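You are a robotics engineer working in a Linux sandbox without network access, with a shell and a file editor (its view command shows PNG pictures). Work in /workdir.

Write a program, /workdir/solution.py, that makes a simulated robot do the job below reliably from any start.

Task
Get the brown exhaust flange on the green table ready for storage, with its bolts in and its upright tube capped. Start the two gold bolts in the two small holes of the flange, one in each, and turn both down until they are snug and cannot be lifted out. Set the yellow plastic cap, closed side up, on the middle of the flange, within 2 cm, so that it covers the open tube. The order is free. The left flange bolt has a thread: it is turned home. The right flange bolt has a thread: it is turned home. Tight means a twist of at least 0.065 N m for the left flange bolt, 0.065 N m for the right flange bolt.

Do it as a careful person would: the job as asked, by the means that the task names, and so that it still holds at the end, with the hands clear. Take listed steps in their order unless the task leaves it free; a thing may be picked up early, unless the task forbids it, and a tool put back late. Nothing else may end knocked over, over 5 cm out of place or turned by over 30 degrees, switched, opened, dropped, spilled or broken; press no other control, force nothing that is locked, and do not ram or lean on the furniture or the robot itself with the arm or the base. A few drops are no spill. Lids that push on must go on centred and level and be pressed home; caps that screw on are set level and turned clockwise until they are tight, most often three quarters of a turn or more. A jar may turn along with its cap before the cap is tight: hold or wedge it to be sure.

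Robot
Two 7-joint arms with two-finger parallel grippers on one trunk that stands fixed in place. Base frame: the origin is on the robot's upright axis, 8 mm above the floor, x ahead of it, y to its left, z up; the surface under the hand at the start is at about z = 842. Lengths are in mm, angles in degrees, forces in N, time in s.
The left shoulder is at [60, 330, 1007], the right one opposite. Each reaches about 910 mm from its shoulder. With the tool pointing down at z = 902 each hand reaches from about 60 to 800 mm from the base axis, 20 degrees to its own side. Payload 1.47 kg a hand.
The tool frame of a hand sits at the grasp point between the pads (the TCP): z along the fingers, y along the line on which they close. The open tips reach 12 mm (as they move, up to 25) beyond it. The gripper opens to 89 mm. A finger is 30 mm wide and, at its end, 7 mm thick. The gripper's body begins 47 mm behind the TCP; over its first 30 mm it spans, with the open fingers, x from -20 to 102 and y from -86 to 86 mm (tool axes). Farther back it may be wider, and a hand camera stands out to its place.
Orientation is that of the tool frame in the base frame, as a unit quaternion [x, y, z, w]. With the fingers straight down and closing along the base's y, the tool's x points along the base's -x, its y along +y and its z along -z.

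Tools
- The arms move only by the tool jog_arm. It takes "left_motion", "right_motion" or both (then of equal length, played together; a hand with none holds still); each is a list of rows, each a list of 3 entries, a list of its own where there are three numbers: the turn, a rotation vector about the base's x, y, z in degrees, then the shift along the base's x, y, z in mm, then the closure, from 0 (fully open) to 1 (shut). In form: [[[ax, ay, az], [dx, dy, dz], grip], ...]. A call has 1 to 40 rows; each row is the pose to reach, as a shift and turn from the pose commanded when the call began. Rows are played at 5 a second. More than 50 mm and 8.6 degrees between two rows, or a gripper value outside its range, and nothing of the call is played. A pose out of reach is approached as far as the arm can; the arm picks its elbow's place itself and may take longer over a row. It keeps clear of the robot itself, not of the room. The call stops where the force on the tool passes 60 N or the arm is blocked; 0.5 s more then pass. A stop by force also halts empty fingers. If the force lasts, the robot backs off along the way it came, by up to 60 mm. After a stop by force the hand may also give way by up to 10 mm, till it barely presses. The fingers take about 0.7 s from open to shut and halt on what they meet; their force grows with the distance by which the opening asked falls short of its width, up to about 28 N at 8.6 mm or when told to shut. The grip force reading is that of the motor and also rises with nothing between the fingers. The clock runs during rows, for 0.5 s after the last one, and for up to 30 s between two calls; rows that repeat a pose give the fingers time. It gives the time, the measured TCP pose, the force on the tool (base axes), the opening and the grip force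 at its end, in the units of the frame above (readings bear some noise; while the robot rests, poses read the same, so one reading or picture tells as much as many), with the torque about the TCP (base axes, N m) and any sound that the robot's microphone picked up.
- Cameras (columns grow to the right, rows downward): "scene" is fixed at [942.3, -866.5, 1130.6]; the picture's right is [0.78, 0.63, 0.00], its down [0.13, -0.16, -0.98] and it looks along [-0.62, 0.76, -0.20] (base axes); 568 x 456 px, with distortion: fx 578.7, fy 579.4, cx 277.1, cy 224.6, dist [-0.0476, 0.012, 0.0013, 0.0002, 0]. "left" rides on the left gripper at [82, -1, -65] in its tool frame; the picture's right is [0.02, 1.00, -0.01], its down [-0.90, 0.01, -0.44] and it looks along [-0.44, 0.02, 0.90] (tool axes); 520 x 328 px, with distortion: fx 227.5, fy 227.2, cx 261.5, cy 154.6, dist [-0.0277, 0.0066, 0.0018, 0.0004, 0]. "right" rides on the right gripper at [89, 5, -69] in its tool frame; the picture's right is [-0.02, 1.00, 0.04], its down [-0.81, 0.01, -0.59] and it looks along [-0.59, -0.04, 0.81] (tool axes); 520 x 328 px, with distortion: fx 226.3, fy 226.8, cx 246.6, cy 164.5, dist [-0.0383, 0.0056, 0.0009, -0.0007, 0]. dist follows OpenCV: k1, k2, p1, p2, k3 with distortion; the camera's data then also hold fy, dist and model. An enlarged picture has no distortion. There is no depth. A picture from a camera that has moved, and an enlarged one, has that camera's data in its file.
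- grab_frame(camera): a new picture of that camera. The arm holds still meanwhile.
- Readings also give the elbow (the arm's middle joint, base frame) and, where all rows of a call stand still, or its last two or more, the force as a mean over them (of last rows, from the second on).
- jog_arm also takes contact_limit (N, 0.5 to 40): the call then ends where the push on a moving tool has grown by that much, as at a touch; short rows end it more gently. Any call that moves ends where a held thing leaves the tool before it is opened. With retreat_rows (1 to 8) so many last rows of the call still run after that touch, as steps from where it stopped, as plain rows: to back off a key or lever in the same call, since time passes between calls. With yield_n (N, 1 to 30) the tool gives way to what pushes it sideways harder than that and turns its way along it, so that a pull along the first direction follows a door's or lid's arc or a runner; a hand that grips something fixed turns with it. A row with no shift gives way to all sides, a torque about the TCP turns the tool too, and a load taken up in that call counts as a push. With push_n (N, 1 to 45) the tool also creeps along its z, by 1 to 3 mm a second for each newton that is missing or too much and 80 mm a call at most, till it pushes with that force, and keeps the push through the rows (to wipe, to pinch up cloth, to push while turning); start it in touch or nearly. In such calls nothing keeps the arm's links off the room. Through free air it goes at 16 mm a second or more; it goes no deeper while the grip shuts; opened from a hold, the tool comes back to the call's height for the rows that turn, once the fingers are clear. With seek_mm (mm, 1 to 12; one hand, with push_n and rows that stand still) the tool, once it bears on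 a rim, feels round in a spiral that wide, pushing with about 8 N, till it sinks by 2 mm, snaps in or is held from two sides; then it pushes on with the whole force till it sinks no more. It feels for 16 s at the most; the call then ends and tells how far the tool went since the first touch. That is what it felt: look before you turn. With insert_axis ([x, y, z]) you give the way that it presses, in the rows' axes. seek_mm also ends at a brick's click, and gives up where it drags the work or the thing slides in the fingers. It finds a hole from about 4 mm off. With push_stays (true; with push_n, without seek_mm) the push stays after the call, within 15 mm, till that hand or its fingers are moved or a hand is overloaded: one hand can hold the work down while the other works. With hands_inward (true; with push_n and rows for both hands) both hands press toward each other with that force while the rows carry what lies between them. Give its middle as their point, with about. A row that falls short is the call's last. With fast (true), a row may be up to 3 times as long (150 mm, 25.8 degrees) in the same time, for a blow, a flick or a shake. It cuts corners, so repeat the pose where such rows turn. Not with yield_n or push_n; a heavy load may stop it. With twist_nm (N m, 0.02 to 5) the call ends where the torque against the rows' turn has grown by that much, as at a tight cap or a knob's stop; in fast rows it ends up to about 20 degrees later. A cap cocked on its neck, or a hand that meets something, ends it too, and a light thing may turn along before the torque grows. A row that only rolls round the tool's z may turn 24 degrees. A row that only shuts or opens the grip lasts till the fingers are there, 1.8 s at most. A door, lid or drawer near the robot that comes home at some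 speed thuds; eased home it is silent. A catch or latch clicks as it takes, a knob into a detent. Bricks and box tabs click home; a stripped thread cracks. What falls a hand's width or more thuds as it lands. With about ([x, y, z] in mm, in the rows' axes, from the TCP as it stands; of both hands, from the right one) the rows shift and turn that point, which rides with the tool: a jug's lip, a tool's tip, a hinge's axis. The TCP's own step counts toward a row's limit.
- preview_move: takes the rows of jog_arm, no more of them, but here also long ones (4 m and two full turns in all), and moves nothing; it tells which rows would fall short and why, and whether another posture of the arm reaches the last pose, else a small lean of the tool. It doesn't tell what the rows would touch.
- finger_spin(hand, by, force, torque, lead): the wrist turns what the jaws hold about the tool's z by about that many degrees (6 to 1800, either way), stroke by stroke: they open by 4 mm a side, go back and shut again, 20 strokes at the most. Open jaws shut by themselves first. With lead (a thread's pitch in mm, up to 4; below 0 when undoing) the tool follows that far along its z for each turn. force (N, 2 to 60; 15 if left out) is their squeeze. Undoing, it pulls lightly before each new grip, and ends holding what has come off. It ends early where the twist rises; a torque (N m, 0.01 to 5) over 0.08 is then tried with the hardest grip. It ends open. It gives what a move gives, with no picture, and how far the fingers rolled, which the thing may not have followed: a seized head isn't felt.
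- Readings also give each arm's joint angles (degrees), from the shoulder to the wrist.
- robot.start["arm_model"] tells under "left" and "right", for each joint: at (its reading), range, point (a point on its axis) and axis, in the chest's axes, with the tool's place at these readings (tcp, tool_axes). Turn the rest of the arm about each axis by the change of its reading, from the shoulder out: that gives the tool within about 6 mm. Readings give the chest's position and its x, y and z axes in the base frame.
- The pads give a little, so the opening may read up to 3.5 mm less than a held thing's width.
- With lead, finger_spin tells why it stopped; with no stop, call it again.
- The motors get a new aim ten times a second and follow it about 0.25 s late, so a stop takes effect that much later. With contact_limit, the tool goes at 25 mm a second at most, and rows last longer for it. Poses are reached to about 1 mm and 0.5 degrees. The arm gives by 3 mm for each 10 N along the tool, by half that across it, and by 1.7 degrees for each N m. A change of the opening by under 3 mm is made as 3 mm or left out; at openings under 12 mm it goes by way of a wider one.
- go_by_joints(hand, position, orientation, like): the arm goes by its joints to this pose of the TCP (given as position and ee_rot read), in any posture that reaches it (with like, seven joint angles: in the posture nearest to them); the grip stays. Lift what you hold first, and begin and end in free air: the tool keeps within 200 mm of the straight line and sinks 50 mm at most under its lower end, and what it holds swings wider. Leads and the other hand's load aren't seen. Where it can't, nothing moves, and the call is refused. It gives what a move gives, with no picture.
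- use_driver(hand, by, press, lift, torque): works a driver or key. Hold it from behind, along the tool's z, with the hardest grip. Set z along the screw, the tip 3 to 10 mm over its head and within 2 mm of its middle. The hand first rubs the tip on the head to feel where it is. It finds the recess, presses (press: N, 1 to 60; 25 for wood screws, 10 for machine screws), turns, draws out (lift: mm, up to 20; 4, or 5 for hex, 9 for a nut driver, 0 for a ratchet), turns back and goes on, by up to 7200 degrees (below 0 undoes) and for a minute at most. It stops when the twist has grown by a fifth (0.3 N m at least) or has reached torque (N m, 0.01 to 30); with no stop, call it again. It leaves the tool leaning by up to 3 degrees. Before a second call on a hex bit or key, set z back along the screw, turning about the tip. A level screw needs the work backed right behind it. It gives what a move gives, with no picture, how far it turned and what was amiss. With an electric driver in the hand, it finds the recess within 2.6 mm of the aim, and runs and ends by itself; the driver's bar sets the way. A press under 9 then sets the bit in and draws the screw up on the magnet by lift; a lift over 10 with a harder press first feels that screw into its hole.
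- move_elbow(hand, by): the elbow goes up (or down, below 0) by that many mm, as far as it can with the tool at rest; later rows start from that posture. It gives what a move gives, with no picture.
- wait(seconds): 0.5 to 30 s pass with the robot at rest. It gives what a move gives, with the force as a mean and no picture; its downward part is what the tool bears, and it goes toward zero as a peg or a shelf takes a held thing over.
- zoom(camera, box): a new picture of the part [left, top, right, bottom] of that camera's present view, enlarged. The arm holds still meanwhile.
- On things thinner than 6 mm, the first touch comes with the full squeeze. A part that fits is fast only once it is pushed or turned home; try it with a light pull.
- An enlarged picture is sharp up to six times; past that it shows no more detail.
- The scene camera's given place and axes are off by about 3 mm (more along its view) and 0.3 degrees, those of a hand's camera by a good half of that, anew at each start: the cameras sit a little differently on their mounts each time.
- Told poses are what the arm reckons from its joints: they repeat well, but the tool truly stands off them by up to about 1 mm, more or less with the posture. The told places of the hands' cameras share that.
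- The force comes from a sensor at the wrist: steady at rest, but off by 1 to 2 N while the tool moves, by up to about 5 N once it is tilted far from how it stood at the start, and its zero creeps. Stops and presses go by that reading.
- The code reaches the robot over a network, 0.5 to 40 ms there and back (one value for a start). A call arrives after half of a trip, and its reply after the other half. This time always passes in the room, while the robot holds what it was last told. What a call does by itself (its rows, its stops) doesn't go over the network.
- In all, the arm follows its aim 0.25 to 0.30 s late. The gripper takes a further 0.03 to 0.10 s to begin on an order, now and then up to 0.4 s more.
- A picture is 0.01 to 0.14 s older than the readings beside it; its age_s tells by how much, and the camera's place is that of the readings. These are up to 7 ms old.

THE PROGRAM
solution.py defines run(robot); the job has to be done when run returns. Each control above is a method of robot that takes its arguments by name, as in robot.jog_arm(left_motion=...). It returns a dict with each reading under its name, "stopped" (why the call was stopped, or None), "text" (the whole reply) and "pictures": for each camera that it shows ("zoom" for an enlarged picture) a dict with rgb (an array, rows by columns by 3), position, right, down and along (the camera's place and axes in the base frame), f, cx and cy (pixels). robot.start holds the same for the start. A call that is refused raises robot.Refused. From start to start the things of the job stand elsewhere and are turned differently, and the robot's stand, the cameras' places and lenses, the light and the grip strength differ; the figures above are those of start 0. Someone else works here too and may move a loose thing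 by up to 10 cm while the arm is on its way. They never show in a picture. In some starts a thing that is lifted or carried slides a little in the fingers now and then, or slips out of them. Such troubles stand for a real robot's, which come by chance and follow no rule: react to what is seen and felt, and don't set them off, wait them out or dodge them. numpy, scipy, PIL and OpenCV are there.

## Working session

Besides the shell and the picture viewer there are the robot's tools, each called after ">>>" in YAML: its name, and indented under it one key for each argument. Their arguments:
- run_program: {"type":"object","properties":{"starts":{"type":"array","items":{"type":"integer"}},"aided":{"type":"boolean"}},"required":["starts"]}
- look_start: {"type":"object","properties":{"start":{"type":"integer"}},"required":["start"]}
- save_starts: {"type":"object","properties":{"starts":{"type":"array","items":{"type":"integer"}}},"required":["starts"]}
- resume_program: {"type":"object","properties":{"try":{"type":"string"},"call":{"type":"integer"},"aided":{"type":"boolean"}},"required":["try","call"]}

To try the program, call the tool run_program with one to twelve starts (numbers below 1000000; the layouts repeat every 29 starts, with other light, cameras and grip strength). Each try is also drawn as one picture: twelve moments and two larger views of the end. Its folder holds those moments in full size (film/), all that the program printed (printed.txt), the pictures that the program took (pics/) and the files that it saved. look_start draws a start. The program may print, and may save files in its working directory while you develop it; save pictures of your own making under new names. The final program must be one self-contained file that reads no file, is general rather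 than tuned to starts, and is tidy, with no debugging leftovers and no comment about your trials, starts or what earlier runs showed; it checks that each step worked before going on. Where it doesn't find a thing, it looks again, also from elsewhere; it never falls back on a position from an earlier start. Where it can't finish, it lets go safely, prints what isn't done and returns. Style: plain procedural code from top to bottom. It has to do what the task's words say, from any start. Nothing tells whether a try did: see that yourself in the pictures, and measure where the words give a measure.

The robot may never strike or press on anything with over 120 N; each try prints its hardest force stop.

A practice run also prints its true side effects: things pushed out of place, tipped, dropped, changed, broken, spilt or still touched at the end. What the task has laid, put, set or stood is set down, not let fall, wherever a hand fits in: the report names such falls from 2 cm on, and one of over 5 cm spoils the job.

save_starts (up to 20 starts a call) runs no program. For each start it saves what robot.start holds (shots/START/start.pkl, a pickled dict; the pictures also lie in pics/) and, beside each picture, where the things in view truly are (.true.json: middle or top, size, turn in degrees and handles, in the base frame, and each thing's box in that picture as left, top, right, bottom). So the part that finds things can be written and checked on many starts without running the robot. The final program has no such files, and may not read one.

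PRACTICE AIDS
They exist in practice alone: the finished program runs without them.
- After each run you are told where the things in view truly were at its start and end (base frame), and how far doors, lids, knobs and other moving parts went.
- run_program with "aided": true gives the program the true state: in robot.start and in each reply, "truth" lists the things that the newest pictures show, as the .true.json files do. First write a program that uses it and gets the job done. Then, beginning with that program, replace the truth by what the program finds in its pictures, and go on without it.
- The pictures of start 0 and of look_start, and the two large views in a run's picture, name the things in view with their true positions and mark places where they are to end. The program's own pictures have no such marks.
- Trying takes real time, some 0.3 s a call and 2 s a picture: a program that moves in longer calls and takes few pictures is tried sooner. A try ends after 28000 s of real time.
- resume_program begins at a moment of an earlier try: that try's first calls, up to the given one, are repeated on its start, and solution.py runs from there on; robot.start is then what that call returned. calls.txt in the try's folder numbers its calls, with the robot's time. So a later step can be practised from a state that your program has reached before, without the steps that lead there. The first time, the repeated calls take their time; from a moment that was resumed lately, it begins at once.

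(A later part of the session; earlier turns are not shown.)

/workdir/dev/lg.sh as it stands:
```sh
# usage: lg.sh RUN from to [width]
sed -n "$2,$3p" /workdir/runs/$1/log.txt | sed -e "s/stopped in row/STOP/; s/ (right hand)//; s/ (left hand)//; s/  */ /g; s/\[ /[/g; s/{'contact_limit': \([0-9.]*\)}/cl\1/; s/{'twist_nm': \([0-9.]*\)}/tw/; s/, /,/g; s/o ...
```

```bash
cd /workdir && sed -i 's/| cut/| sed -e "s\/ q \\[[-0-9,]*\\] el [0-9]*\/\/; s\/ jog\/\/" | cut/' dev/lg.sh; n=$(grep -n "slipped" runs/013_start8/log.txt | head -1 | cut -d: -f1); sh dev/lg.sh 013_start8 $((n-8)) $((n+10)) 260; echo; n=$(grep -n "slipped" runs/013_start1/log.txt | head -1 | cut -d: -f1); sh dev/lg.sh 013_start1 $((n-6)) $((n+32)) 220
```

```text
40 zoom 
> match_patch . [30] [327] [7] = (<[521.8 31.3 844.9] y63.0 t0.0>,0.94) 
41 69.8 l1 [521.8 31.2 891.3 3.7 0.2] F [0.1,-0.4,-0.1] Mz 0.01 w 33.6 
42 70.7 l1 [521.8 31.1 891.4 3.7 0.2] F [0.2,-0.5,0.1] Mz 0.01 w 16.8 
> take_hold bolt <[521.3 31.8 844.9] y63.7 t0.0> [521.3 31.8 890.9 363.7 0. ] 17.00 [1824] = None 
43 71.9 l3 [521.5 31.7 934.7 3.7 -0.1] F [-0.2,-0.4,-0.4] Mz 0.02 w 16.8 
44 75.0 l12 [428.8 63.3 934.2 63.5 0.1] F [0.1,-0.1,-0.1] Mz 0.02 w 16.8 
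45 77.8 l12 [428.7 63.7 934.6 -202. 0.1] F [0.0,0.0,0.0] Mz 0.03 w 5.3 ['STOP 12: the held thing left the tool; the commanded pose is now the measured one']
! fit_bolt RuntimeError('the bolt slipped out of the fingers')
46 78.6 l1 [428.6 64.1 940.3 -202. 0.1] F [-0.1,-0.2,0.0] Mz 0.02 w 5.3 ['heard: thud,thud']
47 80.1 wai l1 {'seconds': 1} [428.7 64.1 940.2 -202.1 0.1] F [0.1,-0.2,-0.1] Mz 0.01 w 5.3 
> make_room_to_work {1,-1} = None 
48 81.5 l4 [428.1 63.3 1055.8 -200.9 0.1] F [-0.1,-0.5,0.0] Mz 0.02 w 5.3 
49 grab_frame left 
50 84.5 l12 [48.7 -88.2 1054.4 -256.4 0.1] F [0.4,-0.3,-0.1] Mz 0.02 w 5.3 
51 zoom 
52 grab_frame scene 
53 87.1 l9 [333.9 14.4 1055. -222.5 -0. ] F [0.4,0.4,-0.5] Mz 0.02 w 5.3 
54 89.4 l9 [651.4 127. 1056.4 -183.6 -0.3] F [0.2,-0.4,0.6] Mz 0.02 w 5.3 

282 498.3 r1 [600.8 -429. 879.9 -224.8 -10. ] F [-0.3,0.0,0.0] Mz 0.01 w 69.6 
283 499.5 r1 [600.9 -428.9 880.1 -224.8 -10. ] F [-0.2,0.0,0.3] Mz 0.01 w 53.3 
> take_hold cap <[604.4 -433.9 853.6] y41.6 t0.0> [600.1 -429.6 879. 135. -10. ] 53.22 [6894] = None 
284 500.6 r3 [600. -429.4 922.7 -224.7 -10.2] F [-0.3,-0.1,-0.5] Mz 0.02 w 53.3 
285 502.4 r5 [634. -364.4 950.4 -218.4 -10. ] F [-0.1,-0.1,0.0] Mz 0.01 w 52.9 
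286 503.6 r5 [678.4 -271.7 949.7 -209.1 -10.5] F [-0.3,-0.2,-0.2] Mz 0.01 w 41.4 ['STOP 5: the held thing left the tool; the commanded pose is now the measured one']
! fit_cap RuntimeError('the cap slipped out of the fingers')
287 505.1 wai r1 {'seconds': 1} [678.4 -271.7 949.7 -209.2 -10.5] F [-0.4,-0.1,0.1] Mz 0.02 w 41.4 
288 506.8 r5 [678.6 -271.5 1063.7 -204.5 0.2] F [-0.7,0.2,-0.2] Mz 0.03 w 41.4 
289 grab_frame right reser[664,-324,862]y-116t0
290 507.9 r2 [666.4 -321. 1064.3 -209.1 -0.4] F [-0.6,0.6,-0.1] Mz 0.03 w 41.4 
291 zoom 
> match_patch . [27] [327] [7] = (<[663.2 -323.7 853.6] y16.2 t0.0>,0.98) 
292 511.1 r7 [657.6 -323.7 910.3 -195.1 -9.7] F [-0.4,-0.1,-0.1] Mz 0.02 w 69.6 
293 zoom 
> match_patch . [27] [327] [7] = (<[663.8 -323.3 853.6] y2.1 t0.0>,0.98) 
294 513.9 r7 cl5 [657.1 -321.4 876.7 -195.2 -10.3] F [-0.5,-0.5,0.1] Mz 0.01 w 69.6 
295 zoom 
! take_hold RuntimeError('the cap is no longer where it was')
! fit_cap RuntimeError('the cap is no longer where it was')
296 515.5 r5 [657.8 -320.9 948.5 -195.2 -10.3] F [-0.5,-0.2,-0.4] Mz 0.02 w 69.6 
297 517.0 wai r1 {'seconds': 1} [657.7 -320.7 948.5 -195.1 -10.3] F [-0.4,-0.1,-0.2] Mz 0.02 w 69.6 
298 518.6 r5 [662.8 -323.8 1063.9 -194.3 0.2] F [-0.4,-0.2,-0.3] Mz 0.02 w 69.6 
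299 grab_frame right 
300 519.6 r2 [664.9 -323.8 1063.7 -194.4 0.3] F [-0.4,-0.2,-0.1] Mz 0.02 w 69.6 
301 zoom 
> match_patch . [27] [327] [7] = (<[663.3 -323.9 853.6] y17.6 t0.0>,0.98) 
302 522.6 r6 [657.7 -322.2 910.1 -195.2 -10.4] F [-0.2,-0.1,0.0] Mz 0.01 w 69.6 
303 zoom 
> match_patch . [27] [327] [7] = (<[663.2 -323.4 853.6] y10.6 t0.0>,0.98) 
304 525.4 r7 cl5 [657.7 -321.9 878.2 -195.3 -10.1] F [-0.3,0.0,0.0] Mz 0.02 w 69.6 
305 zoom 
> match_patch . [27] [327] [7] = (<[663.6 -323.1 853.6] y41.7 t0.0>,0.93) 
306 526.7 r1 [657.8 -321.9 878.4 -194.8 -9.9] F [-0.2,0.0,0.4] Mz 0.02 w 52.5 
> take_hold cap <[663.3 -323.9 853.6] y17.6 t0.0> [657.4 -322.3 879. 165. -10. ] 53.33 [643] = None 
307 527.8 r3 [657.5 -322.7 920.7 -194.8 -10.1] F [-0.6,-0.4,-0.6] Mz 0.01 w 52.5 
308 529.6 r5 [651.7 -253.4 948.7 -178.6 -9.9] F [-0.4,-0.2,-0.1] Mz 0.02 w 52.5 
309 530.9 r4 [643.4 -162.7 948.1 -156.8 -10.1] F [-0.1,-0.5,-0.3] Mz 0.01 w 52.5 
310 532.3 r4 [634.7 -68.5 948.8 -135. -9.9] F [-0.3,-0.4,-0.2] Mz 0.02 w 52.5 
```

```bash
cd /workdir && n=$(grep -n "catch_thread -1 = False" runs/013_start5/log.txt | head -1 | cut -d: -f1); sh dev/lg.sh 013_start5 $((n-28)) $((n+50)) 200
```

```text
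158 zoom 
> match_patch . [30] [327] [7] = (<[543.4 -204.9 849.6] y16.9 t0.0>,0.91) 
159 280.9 r6 cl5 [543. -205.1 895.5 -162.2 0.2] F [-0.1,0.8,-0.4] Mz -0.01 w 32.8 
160 zoom reser[600,-235,857]y-24t0
> match_patch . [30] [327] [7] = (<[543.4 -204.9 849.6] y17.0 t0.0>,0.94) 
161 281.8 r1 [543.1 -204.8 895.7 -162.2 -0.3] F [-0.2,0.6,-0.1] Mz -0.01 w 32.8 
162 282.7 r1 [543.4 -204.8 895.8 -162.2 -0.3] F [-0.1,0.4,-0.3] Mz -0.01 w 16.8 
> take_hold bolt <[543.8 -204.4 849.6] y17.7 t0.0> [543.8 -204.4 895.6 197.7 0. ] 17.00 [1987] = None 
163 283.8 r3 [543.4 -204.8 939.4 -162.2 -0.3] F [-0.3,0.5,-0.6] Mz -0.01 w 16.8 
164 286.6 r11 [642. -173.1 938.6 -78.4 0.3] F [-0.4,0.1,-0.5] Mz -0.01 w 16.8 
165 289.1 r10 [721.6 -146.9 939.3 -9.5 -0.1] F [-0.1,0.3,-0.9] Mz -0.01 w 16.8 
166 zoom left [721,-147,908]y110t0 inhand[0.6 -0.3 31.3]
> see_flange [721.9 -147.1 904.9] = 0.60 <[679.5 -109.6 849.9] y138.9 t0.0> sup 0.87
167 zoom 
> see_load = None [0.3 0.1 46.2] axis [-0.4 -0.1] sup 0.88
168 290.6 r4 cl5 [722. -147.3 920.7 -9.5 -0.6] F [-0.5,0.8,-0.5] Mz -0.02 w 16.8 
169 zoom left [721,-147,889]y110t0 inhand[1.4 0.1 31.7]
> see_flange [722.5 -147.1 869.9] = 1.00 <[679. -110.1 849.9] y139.2 t0.0> sup 0.91
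170 291.7 r1 cl5 [722.3 -147.3 920.5 -9.5 -0.1] F [-0.8,0.2,-1.0] Mz 0.0 w 16.8 
171 293.8 r16 cl3 [722.8 -147.1 916.5 -9.5 -0.2] F [0.0,0.2,-1.1] Mz -0.01 w 16.8 ["STOP 8: the force on the tool changed by as much as was asked; the commanded pose now lies on the row's line,as far 
172 295.0 r3 {'push_n': 5} [722.7 -147.1 916.5 -9.5 -0.2] F [-2.0,-0.4,5.5] Mz -0.01 w 16.8 
173 299.9 r15 {'push_n': 5,'twist_nm': 0.06} [722.9 -146.8 914.7 40.6 -0.8] F [-1.4,0.7,4.2] Mz 0.0 w 16.8 
174 301.0 r3 [723. -146.8 914.7 40.6 -0.7] F [-0.7,1.6,2.0] Mz 0.01 w 16.8 
175 302.1 r3 [723. -146.8 914.7 40.5 -0.7] F [0.4,2.9,1.6] Mz 0.0 w 16.8 
176 303.3 r3 [723. -146.8 914.7 40.5 -0.6] F [1.4,3.0,-0.7] Mz 0.0 w 16.8 
177 304.4 r3 [722.8 -147.1 914.7 40.5 -0.6] F [1.4,2.9,-1.8] Mz -0.01 w 16.8 
178 305.5 r3 [722.8 -147.1 914.7 40.5 -0.5] F [1.3,2.8,-1.8] Mz -0.01 w 16.8 
179 306.6 r3 [722.7 -147.3 914.7 40.4 -0.6] F [-0.6,1.2,-6.5] Mz -0.02 w 16.8 
> catch_thread -1 = False 
! fit_bolt RuntimeError('the thread did not catch')
180 307.8 r3 [723. -147.6 944.7 40.4 -0.4] F [-0.4,0.7,-9.6] Mz -0.02 w 18.0 
181 309.3 wai r1 {'seconds': 1} [723. -147.3 945. 40.4 -0.4] F [0.4,0.0,-9.1] Mz 0.01 w 18.0 
182 312.7 r14 [720.8 -147.8 945.9 -208.5 -0.2] F [2.0,-0.2,-6.9] Mz -0.01 w 17.2 
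183 315.8 r13 [721.3 -148.1 949.3 -105. -0.3] F [0.8,0.6,0.1] Mz -0.02 w 3.6 
! fit_bolt RuntimeError('the bolt slipped out of the fingers')
184 317.3 wai r1 {'seconds': 1} [719.4 -148. 946.9 -105. -0.3] F [-0.2,0.5,-0.4] Mz -0.01 w 4.0 
> make_room_to_work {-1} = None 
185 317.7 r5 [719.5 -148. 946.9 -105. -0.3] F [-0.3,0.6,-0.5] Mz -0.01 w 4.0 ['STOP 1: the held thing left the tool; the commanded pose is now the measured one']
! fit_bolt RuntimeError('the hand fell short of its goal (STOP 1: the held thing left the tool; the commanded pose is now the measured one)')
186 319.2 wai r1 {'seconds': 1} [719.5 -147.9 947. -105. -0.3] F [-0.1,0.4,-0.7] Mz 0.0 w 4.0 
> make_room_to_work {-1} = None 
187 320.8 r5 [660.7 -164.4 1060.2 -104.4 -0.2] F [0.2,0.6,-0.6] Mz 0.0 w 4.0 
188 grab_frame right exhau[677,-116,876]y-42t0 left [720,-154,885]y14t0 right[635,-78,870]y116t0
189 321.8 r2 [663.4 -173. 1059.7 -105.6 -0.1] F [-0.1,0.5,-0.6] Mz -0.01 w 4.0 
190 zoom 
> match_patch . [30] [327] [7] = (<[720.1 -154.4 869.6] y13.9 t0.0>,0.93) 
191 324.4 r10 [671.4 -168.1 1060. -180.8 0.3] F [-0.5,0.3,-0.4] Mz 0.0 w 32.8 
192 327.0 r10 [720.4 -155.1 945.7 -226.2 -0.1] F [-0.4,0.4,-0.2] Mz -0.03 w 32.8 
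193 zoom 
> match_patch . [30] [327] [7] = (<[719.3 -152.5 869.6] y14.1 t0.0>,0.94) 
194 329.2 r7 cl5 [719.3 -151.8 914.9 -226.2 0.1] F [0.2,0.9,-0.6] Mz 0.0 w 32.8 
195 zoom 
> match_patch . [30] [327] [7] = (<[720. -153.7 869.6] y13.9 t0.0>,0.96) 
196 330.0 r1 [719.9 -153.9 915.9 -226.2 -0.2] F [0.1,0.6,-0.5] Mz 0.0 w 32.8 
197 331.2 r1 [719.9 -154.7 915.8 -226.2 -0.1] F [0.9,0.5,-0.4] Mz 0.0 w 16.8 
> take_hold bolt <[720.1 -154.4 869.6] y13.9 t0.0> [720.1 -154.4 915.6 133.9 0. ] 17.00 [813] = None 
198 333.1 r2 [720.2 -154.3 939.4 -226. -0.1] F [-0.9,0.6,-9.2] Mz 0.0 w 16.8 
199 335.7 r10 [721.5 -150.8 940. -148.6 -0.4] F [1.1,0.4,-8.0] Mz -0.03 w 17.6 
200 338.2 r10 [720.7 -150.3 938.6 -71.7 0.1] F [-0.1,0.3,-0.8] Mz 0.0 w 17.6 
201 341.3 r9 [721.6 -147. 938.5 -9.6 0.1] F [-0.3,0.3,-0.6] Mz -0.01 w 17.6 
202 zoom exhau[687,-110,876]y-33t0 left [720,-146,905]y-129t14 inhand[1.7 0.7 33.5] right[640,-79,870]y125t0
> search_flange [679. -110.1 849.9] 180 (849.94) = (<[688. -110.1 849.9] y144.0 t0.0>,0.51) 
> see_flange [722.1 -147.3 904.9] = 11.64 <[688.1 -110.1 849.9] y142.8 t0.0> sup 0.83
! fit_bolt RuntimeError('the hand has no room to turn a bolt in that hole')
203 342.2 r1 [721.8 -147. 944.1 -9.6 0.1] F [0.3,0.3,-1.5] Mz -0.01 w 17.6 
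204 343.7 wai r1 {'seconds': 1} [721.6 -147.1 944.7 -9.6 0. ] F [0.3,0.2,-1.2] Mz -0.01 w 17.6 
! fit_bolt RuntimeError('the hand has no room to turn a bolt in that hole')
205 345.2 wai r1 {'seconds': 1} [721.6 -147.1 944.7 -9.6 0. ] F [0.3,0.4,-1.0] Mz -0.01 w 17.6 
! fit_bolt RuntimeError('the hand has no room to turn a bolt in that hole')
206 346.7 wai r1 {'seconds': 1} [721.6 -147.1 944.7 -9.6 0. ] F [0.4,0.3,-0.9] Mz -0.01 w 17.6 
! fit_bolt RuntimeError('the hand has no room to turn a bolt in that hole')
207 348.2 wai r1 {'seconds': 1} [721.6 -147.1 944.7 -9.6 0. ] F [0.5,0.3,-1.1] Mz -0.01 w 17.6 
! fit_bolt RuntimeError('the hand has no room to turn a bolt in that hole')
208 350.5 r8 [687.4 -157.1 1061.3 -9.6 0. ] F [0.0,0.4,-0.4] Mz 0.0 w 17.6 
cpu 14.483457492000001
```

```bash
cd /workdir && wc -l src/*.py && cat src/10_shapes.py src/20_pictures.py
```

```text
  155 src/10_shapes.py
  202 src/20_pictures.py
  133 src/30_search.py
  248 src/40_motion.py
  274 src/50_looking.py
  493 src/60_job.py
 1505 total
"""Screws both gold bolts into the exhaust flange and sets the yellow cap on its tube."""
import cv2
import numpy as np
from scipy import ndimage
from scipy.spatial import cKDTree
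from scipy.spatial.transform import Rotation

UP = np.array([0.0, 0.0, 1.0])

# Nominal sizes of the parts in mm. Each part's origin is the middle of its foot.
PLATE_TOP, TUBE_TOP, TUBE_RADIUS, HOLE_OFFSET = 20.0, 55.0, 25.5, 57.0
SHANK_LENGTH, COLLAR_TOP, BOLT_LENGTH = 15.0, 18.0, 31.0
COLLAR_RADIUS, HEAD_WIDTH, PITCH = 11.8, 17.0, 1.5
CAP_RADIUS, CAP_HEIGHT = 26.6, 16.0
DECK_HALF, DECK_TOP = np.array([200.0, 85.0]), 109.0
LOW_THINGS = 37.0       # other small things on the table are no taller than this
NOMINAL_TABLE = 847.0   # only where the search for the table's height begins

SHOULDER = {"left": np.array([60.0, 330.0, 1007.0]), "right": np.array([60.0, -330.0, 1007.0])}
UPPER_ARM, FOREARM, WRIST_OFFSET, WRIST_TO_TCP = 298.0, 351.0, 76.0, 247.0
FULL_WIDTH, PAD_HALF = 88.8, 15.0
HIGH = 210.0            # with the TCP this far above the table the hand clears everything on it
GIVE = 0.3              # mm that the arm yields for each newton along the tool
SNUG, FIRM = 0.09, 0.14  # N m: safely over what the task calls tight, and the thread's very end
FLANGE_SLACK = 32       # the flange may be slid this far and still count as in its place


# ---------------------------------------------------------------- geometry

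def turn(axis, degrees):
    return Rotation.from_euler(axis, degrees, degrees=True).as_matrix()


def turn_by(vector):
    return Rotation.from_rotvec(vector, degrees=True).as_matrix()


def direction(degrees):
    return turn("z", degrees)[:, 0]


def bearing(vector):
    return np.degrees(np.arctan2(vector[1], vector[0]))


def wrap(degrees, period=360):
    return (degrees + period / 2) % period - period / 2


def length(vectors):
    return np.linalg.norm(vectors, axis=-1)


def unit(vectors):
    return vectors / np.maximum(length(vectors), 1e-9)[..., None]


def place(pose, points):
    """Takes points from the frame of a pose (rotation, position) to the base frame."""
    return np.asarray(points, float) @ pose[0].T + pose[1]


def unplace(pose, points):
    return (np.asarray(points, float) - pose[1]) @ pose[0]


def compose(outer, inner):
    return outer[0] @ inner[0], place(outer, inner[1])


def relative(outer, pose):
    return outer[0].T @ pose[0], unplace(outer, pose[1])


def ring(radius, z, corners=32, x=0.0):
    angles = np.arange(corners) * 2 * np.pi / corners
    return np.stack([x + radius * np.cos(angles), radius * np.sin(angles), np.full(corners, z)], 1)


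def oblong(x0, x1, y0, y1, z):
    return np.array([[x0, y0, z], [x1, y0, z], [x1, y1, z], [x0, y1, z]], float)


def plate_outline(z):
    points = np.vstack([ring(46, z), ring(20, z, x=HOLE_OFFSET), ring(20, z, x=-HOLE_OFFSET)])
    return points[cv2.convexHull(points[:, :2].astype(np.float32), returnPoints=False)[:, 0]]


def make_shape(solids, marks, spacing):
    """Samples the edges of convex solids (lower and upper outline) and of outlines drawn on them.

    The upright edges of a round solid carry the normals of their two faces: they
    show only where one face is turned to the eye and the other away from it.
    """
    planes, lines, sharp = [], [], np.zeros((2, 3))
    for lower, upper in solids:
        sides = unit(np.cross(np.roll(lower, -1, 0) - lower, upper - lower))
        normals = np.vstack([sides, -UP, UP])
        planes.append((normals, (normals * np.vstack([lower, lower[0], upper[0]])).sum(1)))
        for i in range(len(lower)):
            lines.append((lower[i], upper[i], sharp if len(lower) <= 6 else sides[[i - 1, i]]))
    for outline in [outline for solid in solids for outline in solid] + marks:
        lines += [(a, b, sharp) for a, b in zip(outline, np.roll(outline, -1, 0))]
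    samples = []
    for a, b, faces in lines:
        count = max(1, round(length(b - a) / spacing))
        samples += [(a + (b - a) * (i + 0.5) / count, unit(b - a), *faces) for i in range(count)]
    samples = np.unique(np.round(samples, 4), axis=0)
    return {"solids": [np.vstack(solid) for solid in solids], "planes": planes,
            "points": samples[:, 0], "tangents": samples[:, 1], "faces": samples[:, 2:]}


def hidden(shape, eye, points):
    """Tells which points the shape hides from the eye, all in the shape's frame."""
    result = np.zeros(len(points), bool)
    for normals, offsets in shape["planes"]:
        slope = (points - eye) @ normals.T
        crossing = (offsets - 0.15 - normals @ eye) / np.where(slope == 0, 1e-9, slope)
        enter = np.where(slope < 0, crossing, 0).max(1).clip(0, None)
        result |= enter < np.where(slope >= 0, crossing, 1).min(1).clip(None, 1)
    return result


FLANGE = make_shape(
    [(plate_outline(0.5), plate_outline(PLATE_TOP)),
     (ring(TUBE_RADIUS + 4.5, PLATE_TOP), ring(TUBE_RADIUS, PLATE_TOP + 5.5)),
     (ring(TUBE_RADIUS, PLATE_TOP + 5.5), ring(TUBE_RADIUS, TUBE_TOP))],
    [ring(21.8, TUBE_TOP, 48), ring(4.7, PLATE_TOP, 24, HOLE_OFFSET), ring(4.7, PLATE_TOP, 24, -HOLE_OFFSET)], 5)
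BOLT = make_shape(
    [(ring(4.7, 0.3, 14), ring(4.7, SHANK_LENGTH, 14)),
     (ring(COLLAR_RADIUS, SHANK_LENGTH), ring(COLLAR_RADIUS, COLLAR_TOP)),
     (ring(9.8, COLLAR_TOP + 1, 6), ring(9.8, BOLT_LENGTH - 1.2, 6)),
     (ring(9.8, BOLT_LENGTH - 1.2, 6), ring(8.65, BOLT_LENGTH, 6))], [], 1.6)
CAP = make_shape([(ring(CAP_RADIUS, 0, 48), ring(CAP_RADIUS, CAP_HEIGHT, 48))], [], 4)
CYLINDER_HEAD = make_shape(
    [tuple(oblong(-DECK_HALF[0], DECK_HALF[0], -DECK_HALF[1], DECK_HALF[1], z) for z in (0, DECK_TOP))], [], 8)


def tip_reach(width):
    """How far the fingertips stand out beyond the TCP; they swing on 55 mm links."""
    return np.sqrt(55.0 ** 2 - (width / 2 - 9) ** 2) - 30


def hand_solids(width):
    """Fingers, links, body, the box on its back and the wrist, in the tool frame."""
    tip, half = tip_reach(width), width / 2
    solids = [(oblong(-39, 39, -50, 50, -150), oblong(-24, 24, -53, 53, -42)),
              (oblong(-58, -30, -20, 20, -117), oblong(-58, -30, -20, 20, -76)),
              (ring(47, -300, 12), ring(47, -150, 12))]
    for x, thick, back, front in ((15.5, 7, tip - 40, tip), (11, 12.5, tip - 55, tip - 7), (16, 43, -80, tip - 48)):
        for y0, y1 in ((half, half + thick), (-half - thick, -half)):
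            solids.append((oblong(-x, x, y0, y1, back), oblong(-x, x, y0, y1, front)))
    return solids


# ---------------------------------------------------------------- pictures

def make_view(picture, tool=None, width=None):
    """Prepares a picture; one from a hand's camera comes with that hand's pose and opening."""
    rgb = np.asarray(picture["rgb"])
    distortion = picture.get("dist")
    view = {"rgb": rgb, "log": cv2.GaussianBlur(np.log(rgb.astype(np.float32) + 12), (0, 0), 0.8),
            "told": (np.stack([picture[axis] for axis in ("right", "down", "along")], 1), np.array(picture["position"])),
            "focal": np.array([picture["f"], picture.get("fy") or picture["f"]]),
            "centre": np.array([picture["cx"], picture["cy"]]),
            "dist": np.zeros(5) if distortion is None else np.array(distortion),
            "tool": tool, "clear": np.ones(rgb.shape[:2], np.float32)}
    view["pose"] = view["told"]
    if tool is not None:
        rows, columns = np.mgrid[2:rgb.shape[0]:4, 2:rgb.shape[1]:4]
        eye = view["pose"][1]
        far = eye + 300 * rays(view, np.stack([columns.ravel(), rows.ravel()], 1))
        covered = hidden(make_shape(hand_solids(width), [], 500), unplace(tool, eye), unplace(tool, far))
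        covered = ndimage.binary_dilation(covered.reshape(rows.shape), iterations=2)
        view["clear"] = cv2.resize(np.float32(~covered), rgb.shape[1::-1], interpolation=cv2.INTER_NEAREST)
    return view


def corrected(view, mount_error):
    """The view with a hand camera's shift and turn on its mount allowed for."""
    if view["tool"] is None:
        return view
    return dict(view, pose=(view["told"][0] @ turn_by(mount_error[3:]), place(view["told"], mount_error[:3])))


def project(view, points):
    seen = unplace(view["pose"], points)
    depth = np.maximum(seen[..., 2], 0.3 * length(seen))
    x, y = seen[..., 0] / depth, seen[..., 1] / depth
    k1, k2, p1, p2 = view["dist"][:4]
    r2 = x * x + y * y
    gain = 1 + k1 * r2 + k2 * r2 * r2
    bent = np.stack([x * gain + 2 * p1 * x * y + p2 * (r2 + 2 * x * x),
                     y * gain + 2 * p2 * x * y + p1 * (r2 + 2 * y * y)], -1)
    return np.where(seen[..., 2:] > 0, bent * view["focal"] + view["centre"], -99)


def rays(view, pixels):
    flat = ((np.asarray(pixels, float) - view["centre"]) / view["focal"]).reshape(-1, 1, 2)
    flat = cv2.undistortPoints(flat, np.eye(3), view["dist"])[:, 0]
    return unit(np.c_[flat, np.ones(len(flat))]) @ view["pose"][0].T


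def on_level(view, pixels, z):
    lines, eye = rays(view, pixels), view["pose"][1]
    return eye + lines * (z - eye[2]) / np.minimum(lines[:, 2:], -1e-3)


def pixels_per_mm(view, point):
    return view["focal"][0] / max(unplace(view["pose"], point)[2], 1.0)


def sample(image, pixels):
    pixels = np.asarray(pixels, np.float32)
    values = cv2.remap(image, pixels.reshape(len(pixels), -1, 2), None, cv2.INTER_LINEAR, None, cv2.BORDER_REPLICATE)
    return values.reshape(pixels.shape[:-1] + image.shape[2:])


def in_sight(view, pixels):
    inside = ((pixels > 2) & (pixels < np.array(view["clear"].shape[::-1]) - 3)).all(-1)
    return inside & (sample(view["clear"], pixels) > 0.99)


def level_grid(middle, half, cell, z):
    """Points of a level square, indexed by x and then y."""
    steps = np.arange(-half, half + 1, cell)
    x, y = np.meshgrid(middle[0] + steps, middle[1] + steps, indexing="ij")
    return np.dstack([x, y, np.full_like(x, z)])


def yellowness(view):
    red, green, blue = np.moveaxis(view["log"], 2, 0)
    return (red + green) / 2 - blue


# ---------------------------------------------------------------- fitting shapes to edges

def visible_edges(view, shape, pose):
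    """The shape's edge points that the view shows, their pixels and their normals in the picture."""
    eye = unplace(pose, view["pose"][1])
    facing = np.einsum("nfk,nk->nf", shape["faces"], eye - shape["points"])
    shown = (facing.prod(1) <= 0) & ~hidden(shape, eye, shape["points"])
    pixels = project(view, place(pose, shape["points"]))
    along = unit(project(view, place(pose, shape["points"] + 0.05 * shape["tangents"])) - pixels)
    shown &= in_sight(view, pixels)
    return shape["points"][shown], pixels[shown], along[shown, ::-1] * [1, -1]


def edge_strength(view, pixels, normals, offsets):
    """Contrast across each edge point, less that along it, at offsets along its normal."""
    spots = pixels[:, None] + normals[:, None] * offsets[:, None]
    across, along = (length(sample(view["log"], spots + step[:, None]) - sample(view["log"], spots - step[:, None]))
                     for step in (normals, normals[:, ::-1] * [1, -1]))
    return np.maximum(across - along, 0)


def edge_support(view, shape, pose):
    """From 0 to 1, how much of the shape's edges the view bears out."""
    _, pixels, normals = visible_edges(view, shape, pose)
    if len(pixels) < 0.15 * len(shape["points"]):
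        return 0.0
    slack = max(1.0, 0.25 * pixels_per_mm(view, pose[1]))
    return float(np.tanh(edge_strength(view, pixels, normals, np.linspace(-slack, slack, 5)).max(1) / 0.12).mean())


def match_edges(view, shape, pose, reach):
    """Pairs the shape's edge points with picture edges within reach mm."""
    points, pixels, normals = visible_edges(view, shape, pose)
    if not len(points):
        return points, pixels, normals, np.zeros(0)
    scale = pixels_per_mm(view, pose[1])
    span = reach * scale + 1.5
    offsets = np.linspace(-span, span, 41)
    strength = edge_strength(view, pixels, normals, offsets)
    peaks = strength >= ndimage.maximum_filter1d(strength, 2 * int(20 / span) + 3, axis=1)
    best = (peaks * np.tanh(strength / 0.3) * np.exp(-(offsets / span) ** 2)).argmax(1)
    weights = np.tanh(strength[np.arange(len(best)), best] / 0.12) * (best > 0) * (best < 40)
    return points, pixels + normals * offsets[best, None], normals, weights / (0.2 * span)


def fit_shape(views, shape, pose, freedom, reaches, mount_error=None):
    """Fits a pose to the edges in the views, and with mount_error the hand camera's mount too.

    freedom holds the expected error of the shift along the base axes, of the turn about
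    them and of the size; 0 fixes it. A size goes into the pose's rotation as a factor.
    """
    spread = np.r_[freedom, np.zeros(6) if mount_error is None else [2, 2, 3, 0.2, 0.2, 0.2]]
    free = np.flatnonzero(spread)

    def unpack(steps):
        change = np.zeros(13)
        change[free] = steps * spread[free]
        fitted = ((1 + change[6]) * turn_by(change[3:6]) @ pose[0], pose[1] + change[:3])
        if mount_error is None:
            return fitted, views, None
        return fitted, [corrected(view, mount_error + change[7:]) for view in views], mount_error + change[7:]

    def misses(steps, matches):
        fitted, cameras, _ = unpack(steps)
        return np.concatenate([((project(view, place(fitted, points)) - targets) * normals).sum(1) * weights
                               for view, (points, targets, normals, weights) in zip(cameras, matches)])

    steps, identity = np.zeros(len(free)), np.eye(len(free))
    for reach in reaches:
        fitted, cameras, _ = unpack(steps)
        matches = [match_edges(view, shape, fitted, reach) for view in cameras]
        miss = misses(steps, matches)
        slopes = np.stack([misses(steps + 0.01 * nudge, matches) - miss for nudge in identity], 1) / 0.01
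        change = np.zeros(len(free))
        for softness in (9, 4, 2, 1, 1):
            trusted = slopes.T * 0.2 / (1 + (miss + slopes @ change) ** 2 / softness)
            change = -np.linalg.solve(trusted @ slopes + identity, trusted @ miss + steps)
        steps += change
    fitted, _, mount_error = unpack(steps)
    return fitted if mount_error is None else (fitted, mount_error)


def edge_field(views, grid):
    """Edge directions on a level grid as doubled angles, averaged over the views."""
    total, count = 0, 0
    for view in views:
        pixels = project(view, grid)
        flat = cv2.GaussianBlur(sample(view["log"], pixels), (0, 0), 0.7)
        seen = ndimage.binary_erosion(in_sight(view, pixels), iterations=2)
        square = ((cv2.Sobel(flat, -1, 0, 1) + 1j * cv2.Sobel(flat, -1, 1, 0)) ** 2).sum(2)
        total = total + seen * square / (abs(square) + 0.25)
        count = count + seen
    return total / np.maximum(count, 0.4 * len(views))


def outline_response(field, outlines, cell):
    """How well the edge field follows the outlines when they are laid round each of its cells."""
    marks = make_shape([], outlines, cell)
    half = int(abs(marks["points"][:, :2]).max() / cell) + 2
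    kernel = np.zeros((2 * half + 1, 2 * half + 1), complex)
    cells = np.round(marks["points"][:, :2] / cell).astype(int) + half
    np.add.at(kernel, tuple(cells.T), -(marks["tangents"] @ [1, 1j, 0]) ** 2 / len(cells))
    return sum(cv2.filter2D(np.float32(part(field)), -1, np.float32(part(kernel)), borderType=cv2.BORDER_CONSTANT)
               for part in (np.real, np.imag))


def search_flange(views, middle, half, table_heights):
    """The likeliest pose of the flange round middle, and its score."""
    best, cell = (None, 0.0), 3
    outlines = [plate_outline(0), ring(4.7, 0, 16, HOLE_OFFSET), ring(4.7, 0, 16, -HOLE_OFFSET)]
    for table in table_heights:
        grid = level_grid(middle, half, cell, table)
        plate = edge_field(views, grid + PLATE_TOP * UP)
        tube = outline_response(edge_field(views, grid + TUBE_TOP * UP), [ring(22, 0)], cell)
        for yaw in range(0, 180, 6):
            score = 0.7 * outline_response(plate, [line @ turn("z", yaw).T for line in outlines], cell) + 0.3 * tube
            spot = np.unravel_index(score.argmax(), score.shape)
            if score[spot] > best[1]:
                best = ((turn("z", yaw), grid[spot]), float(score[spot]))
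    return best
```

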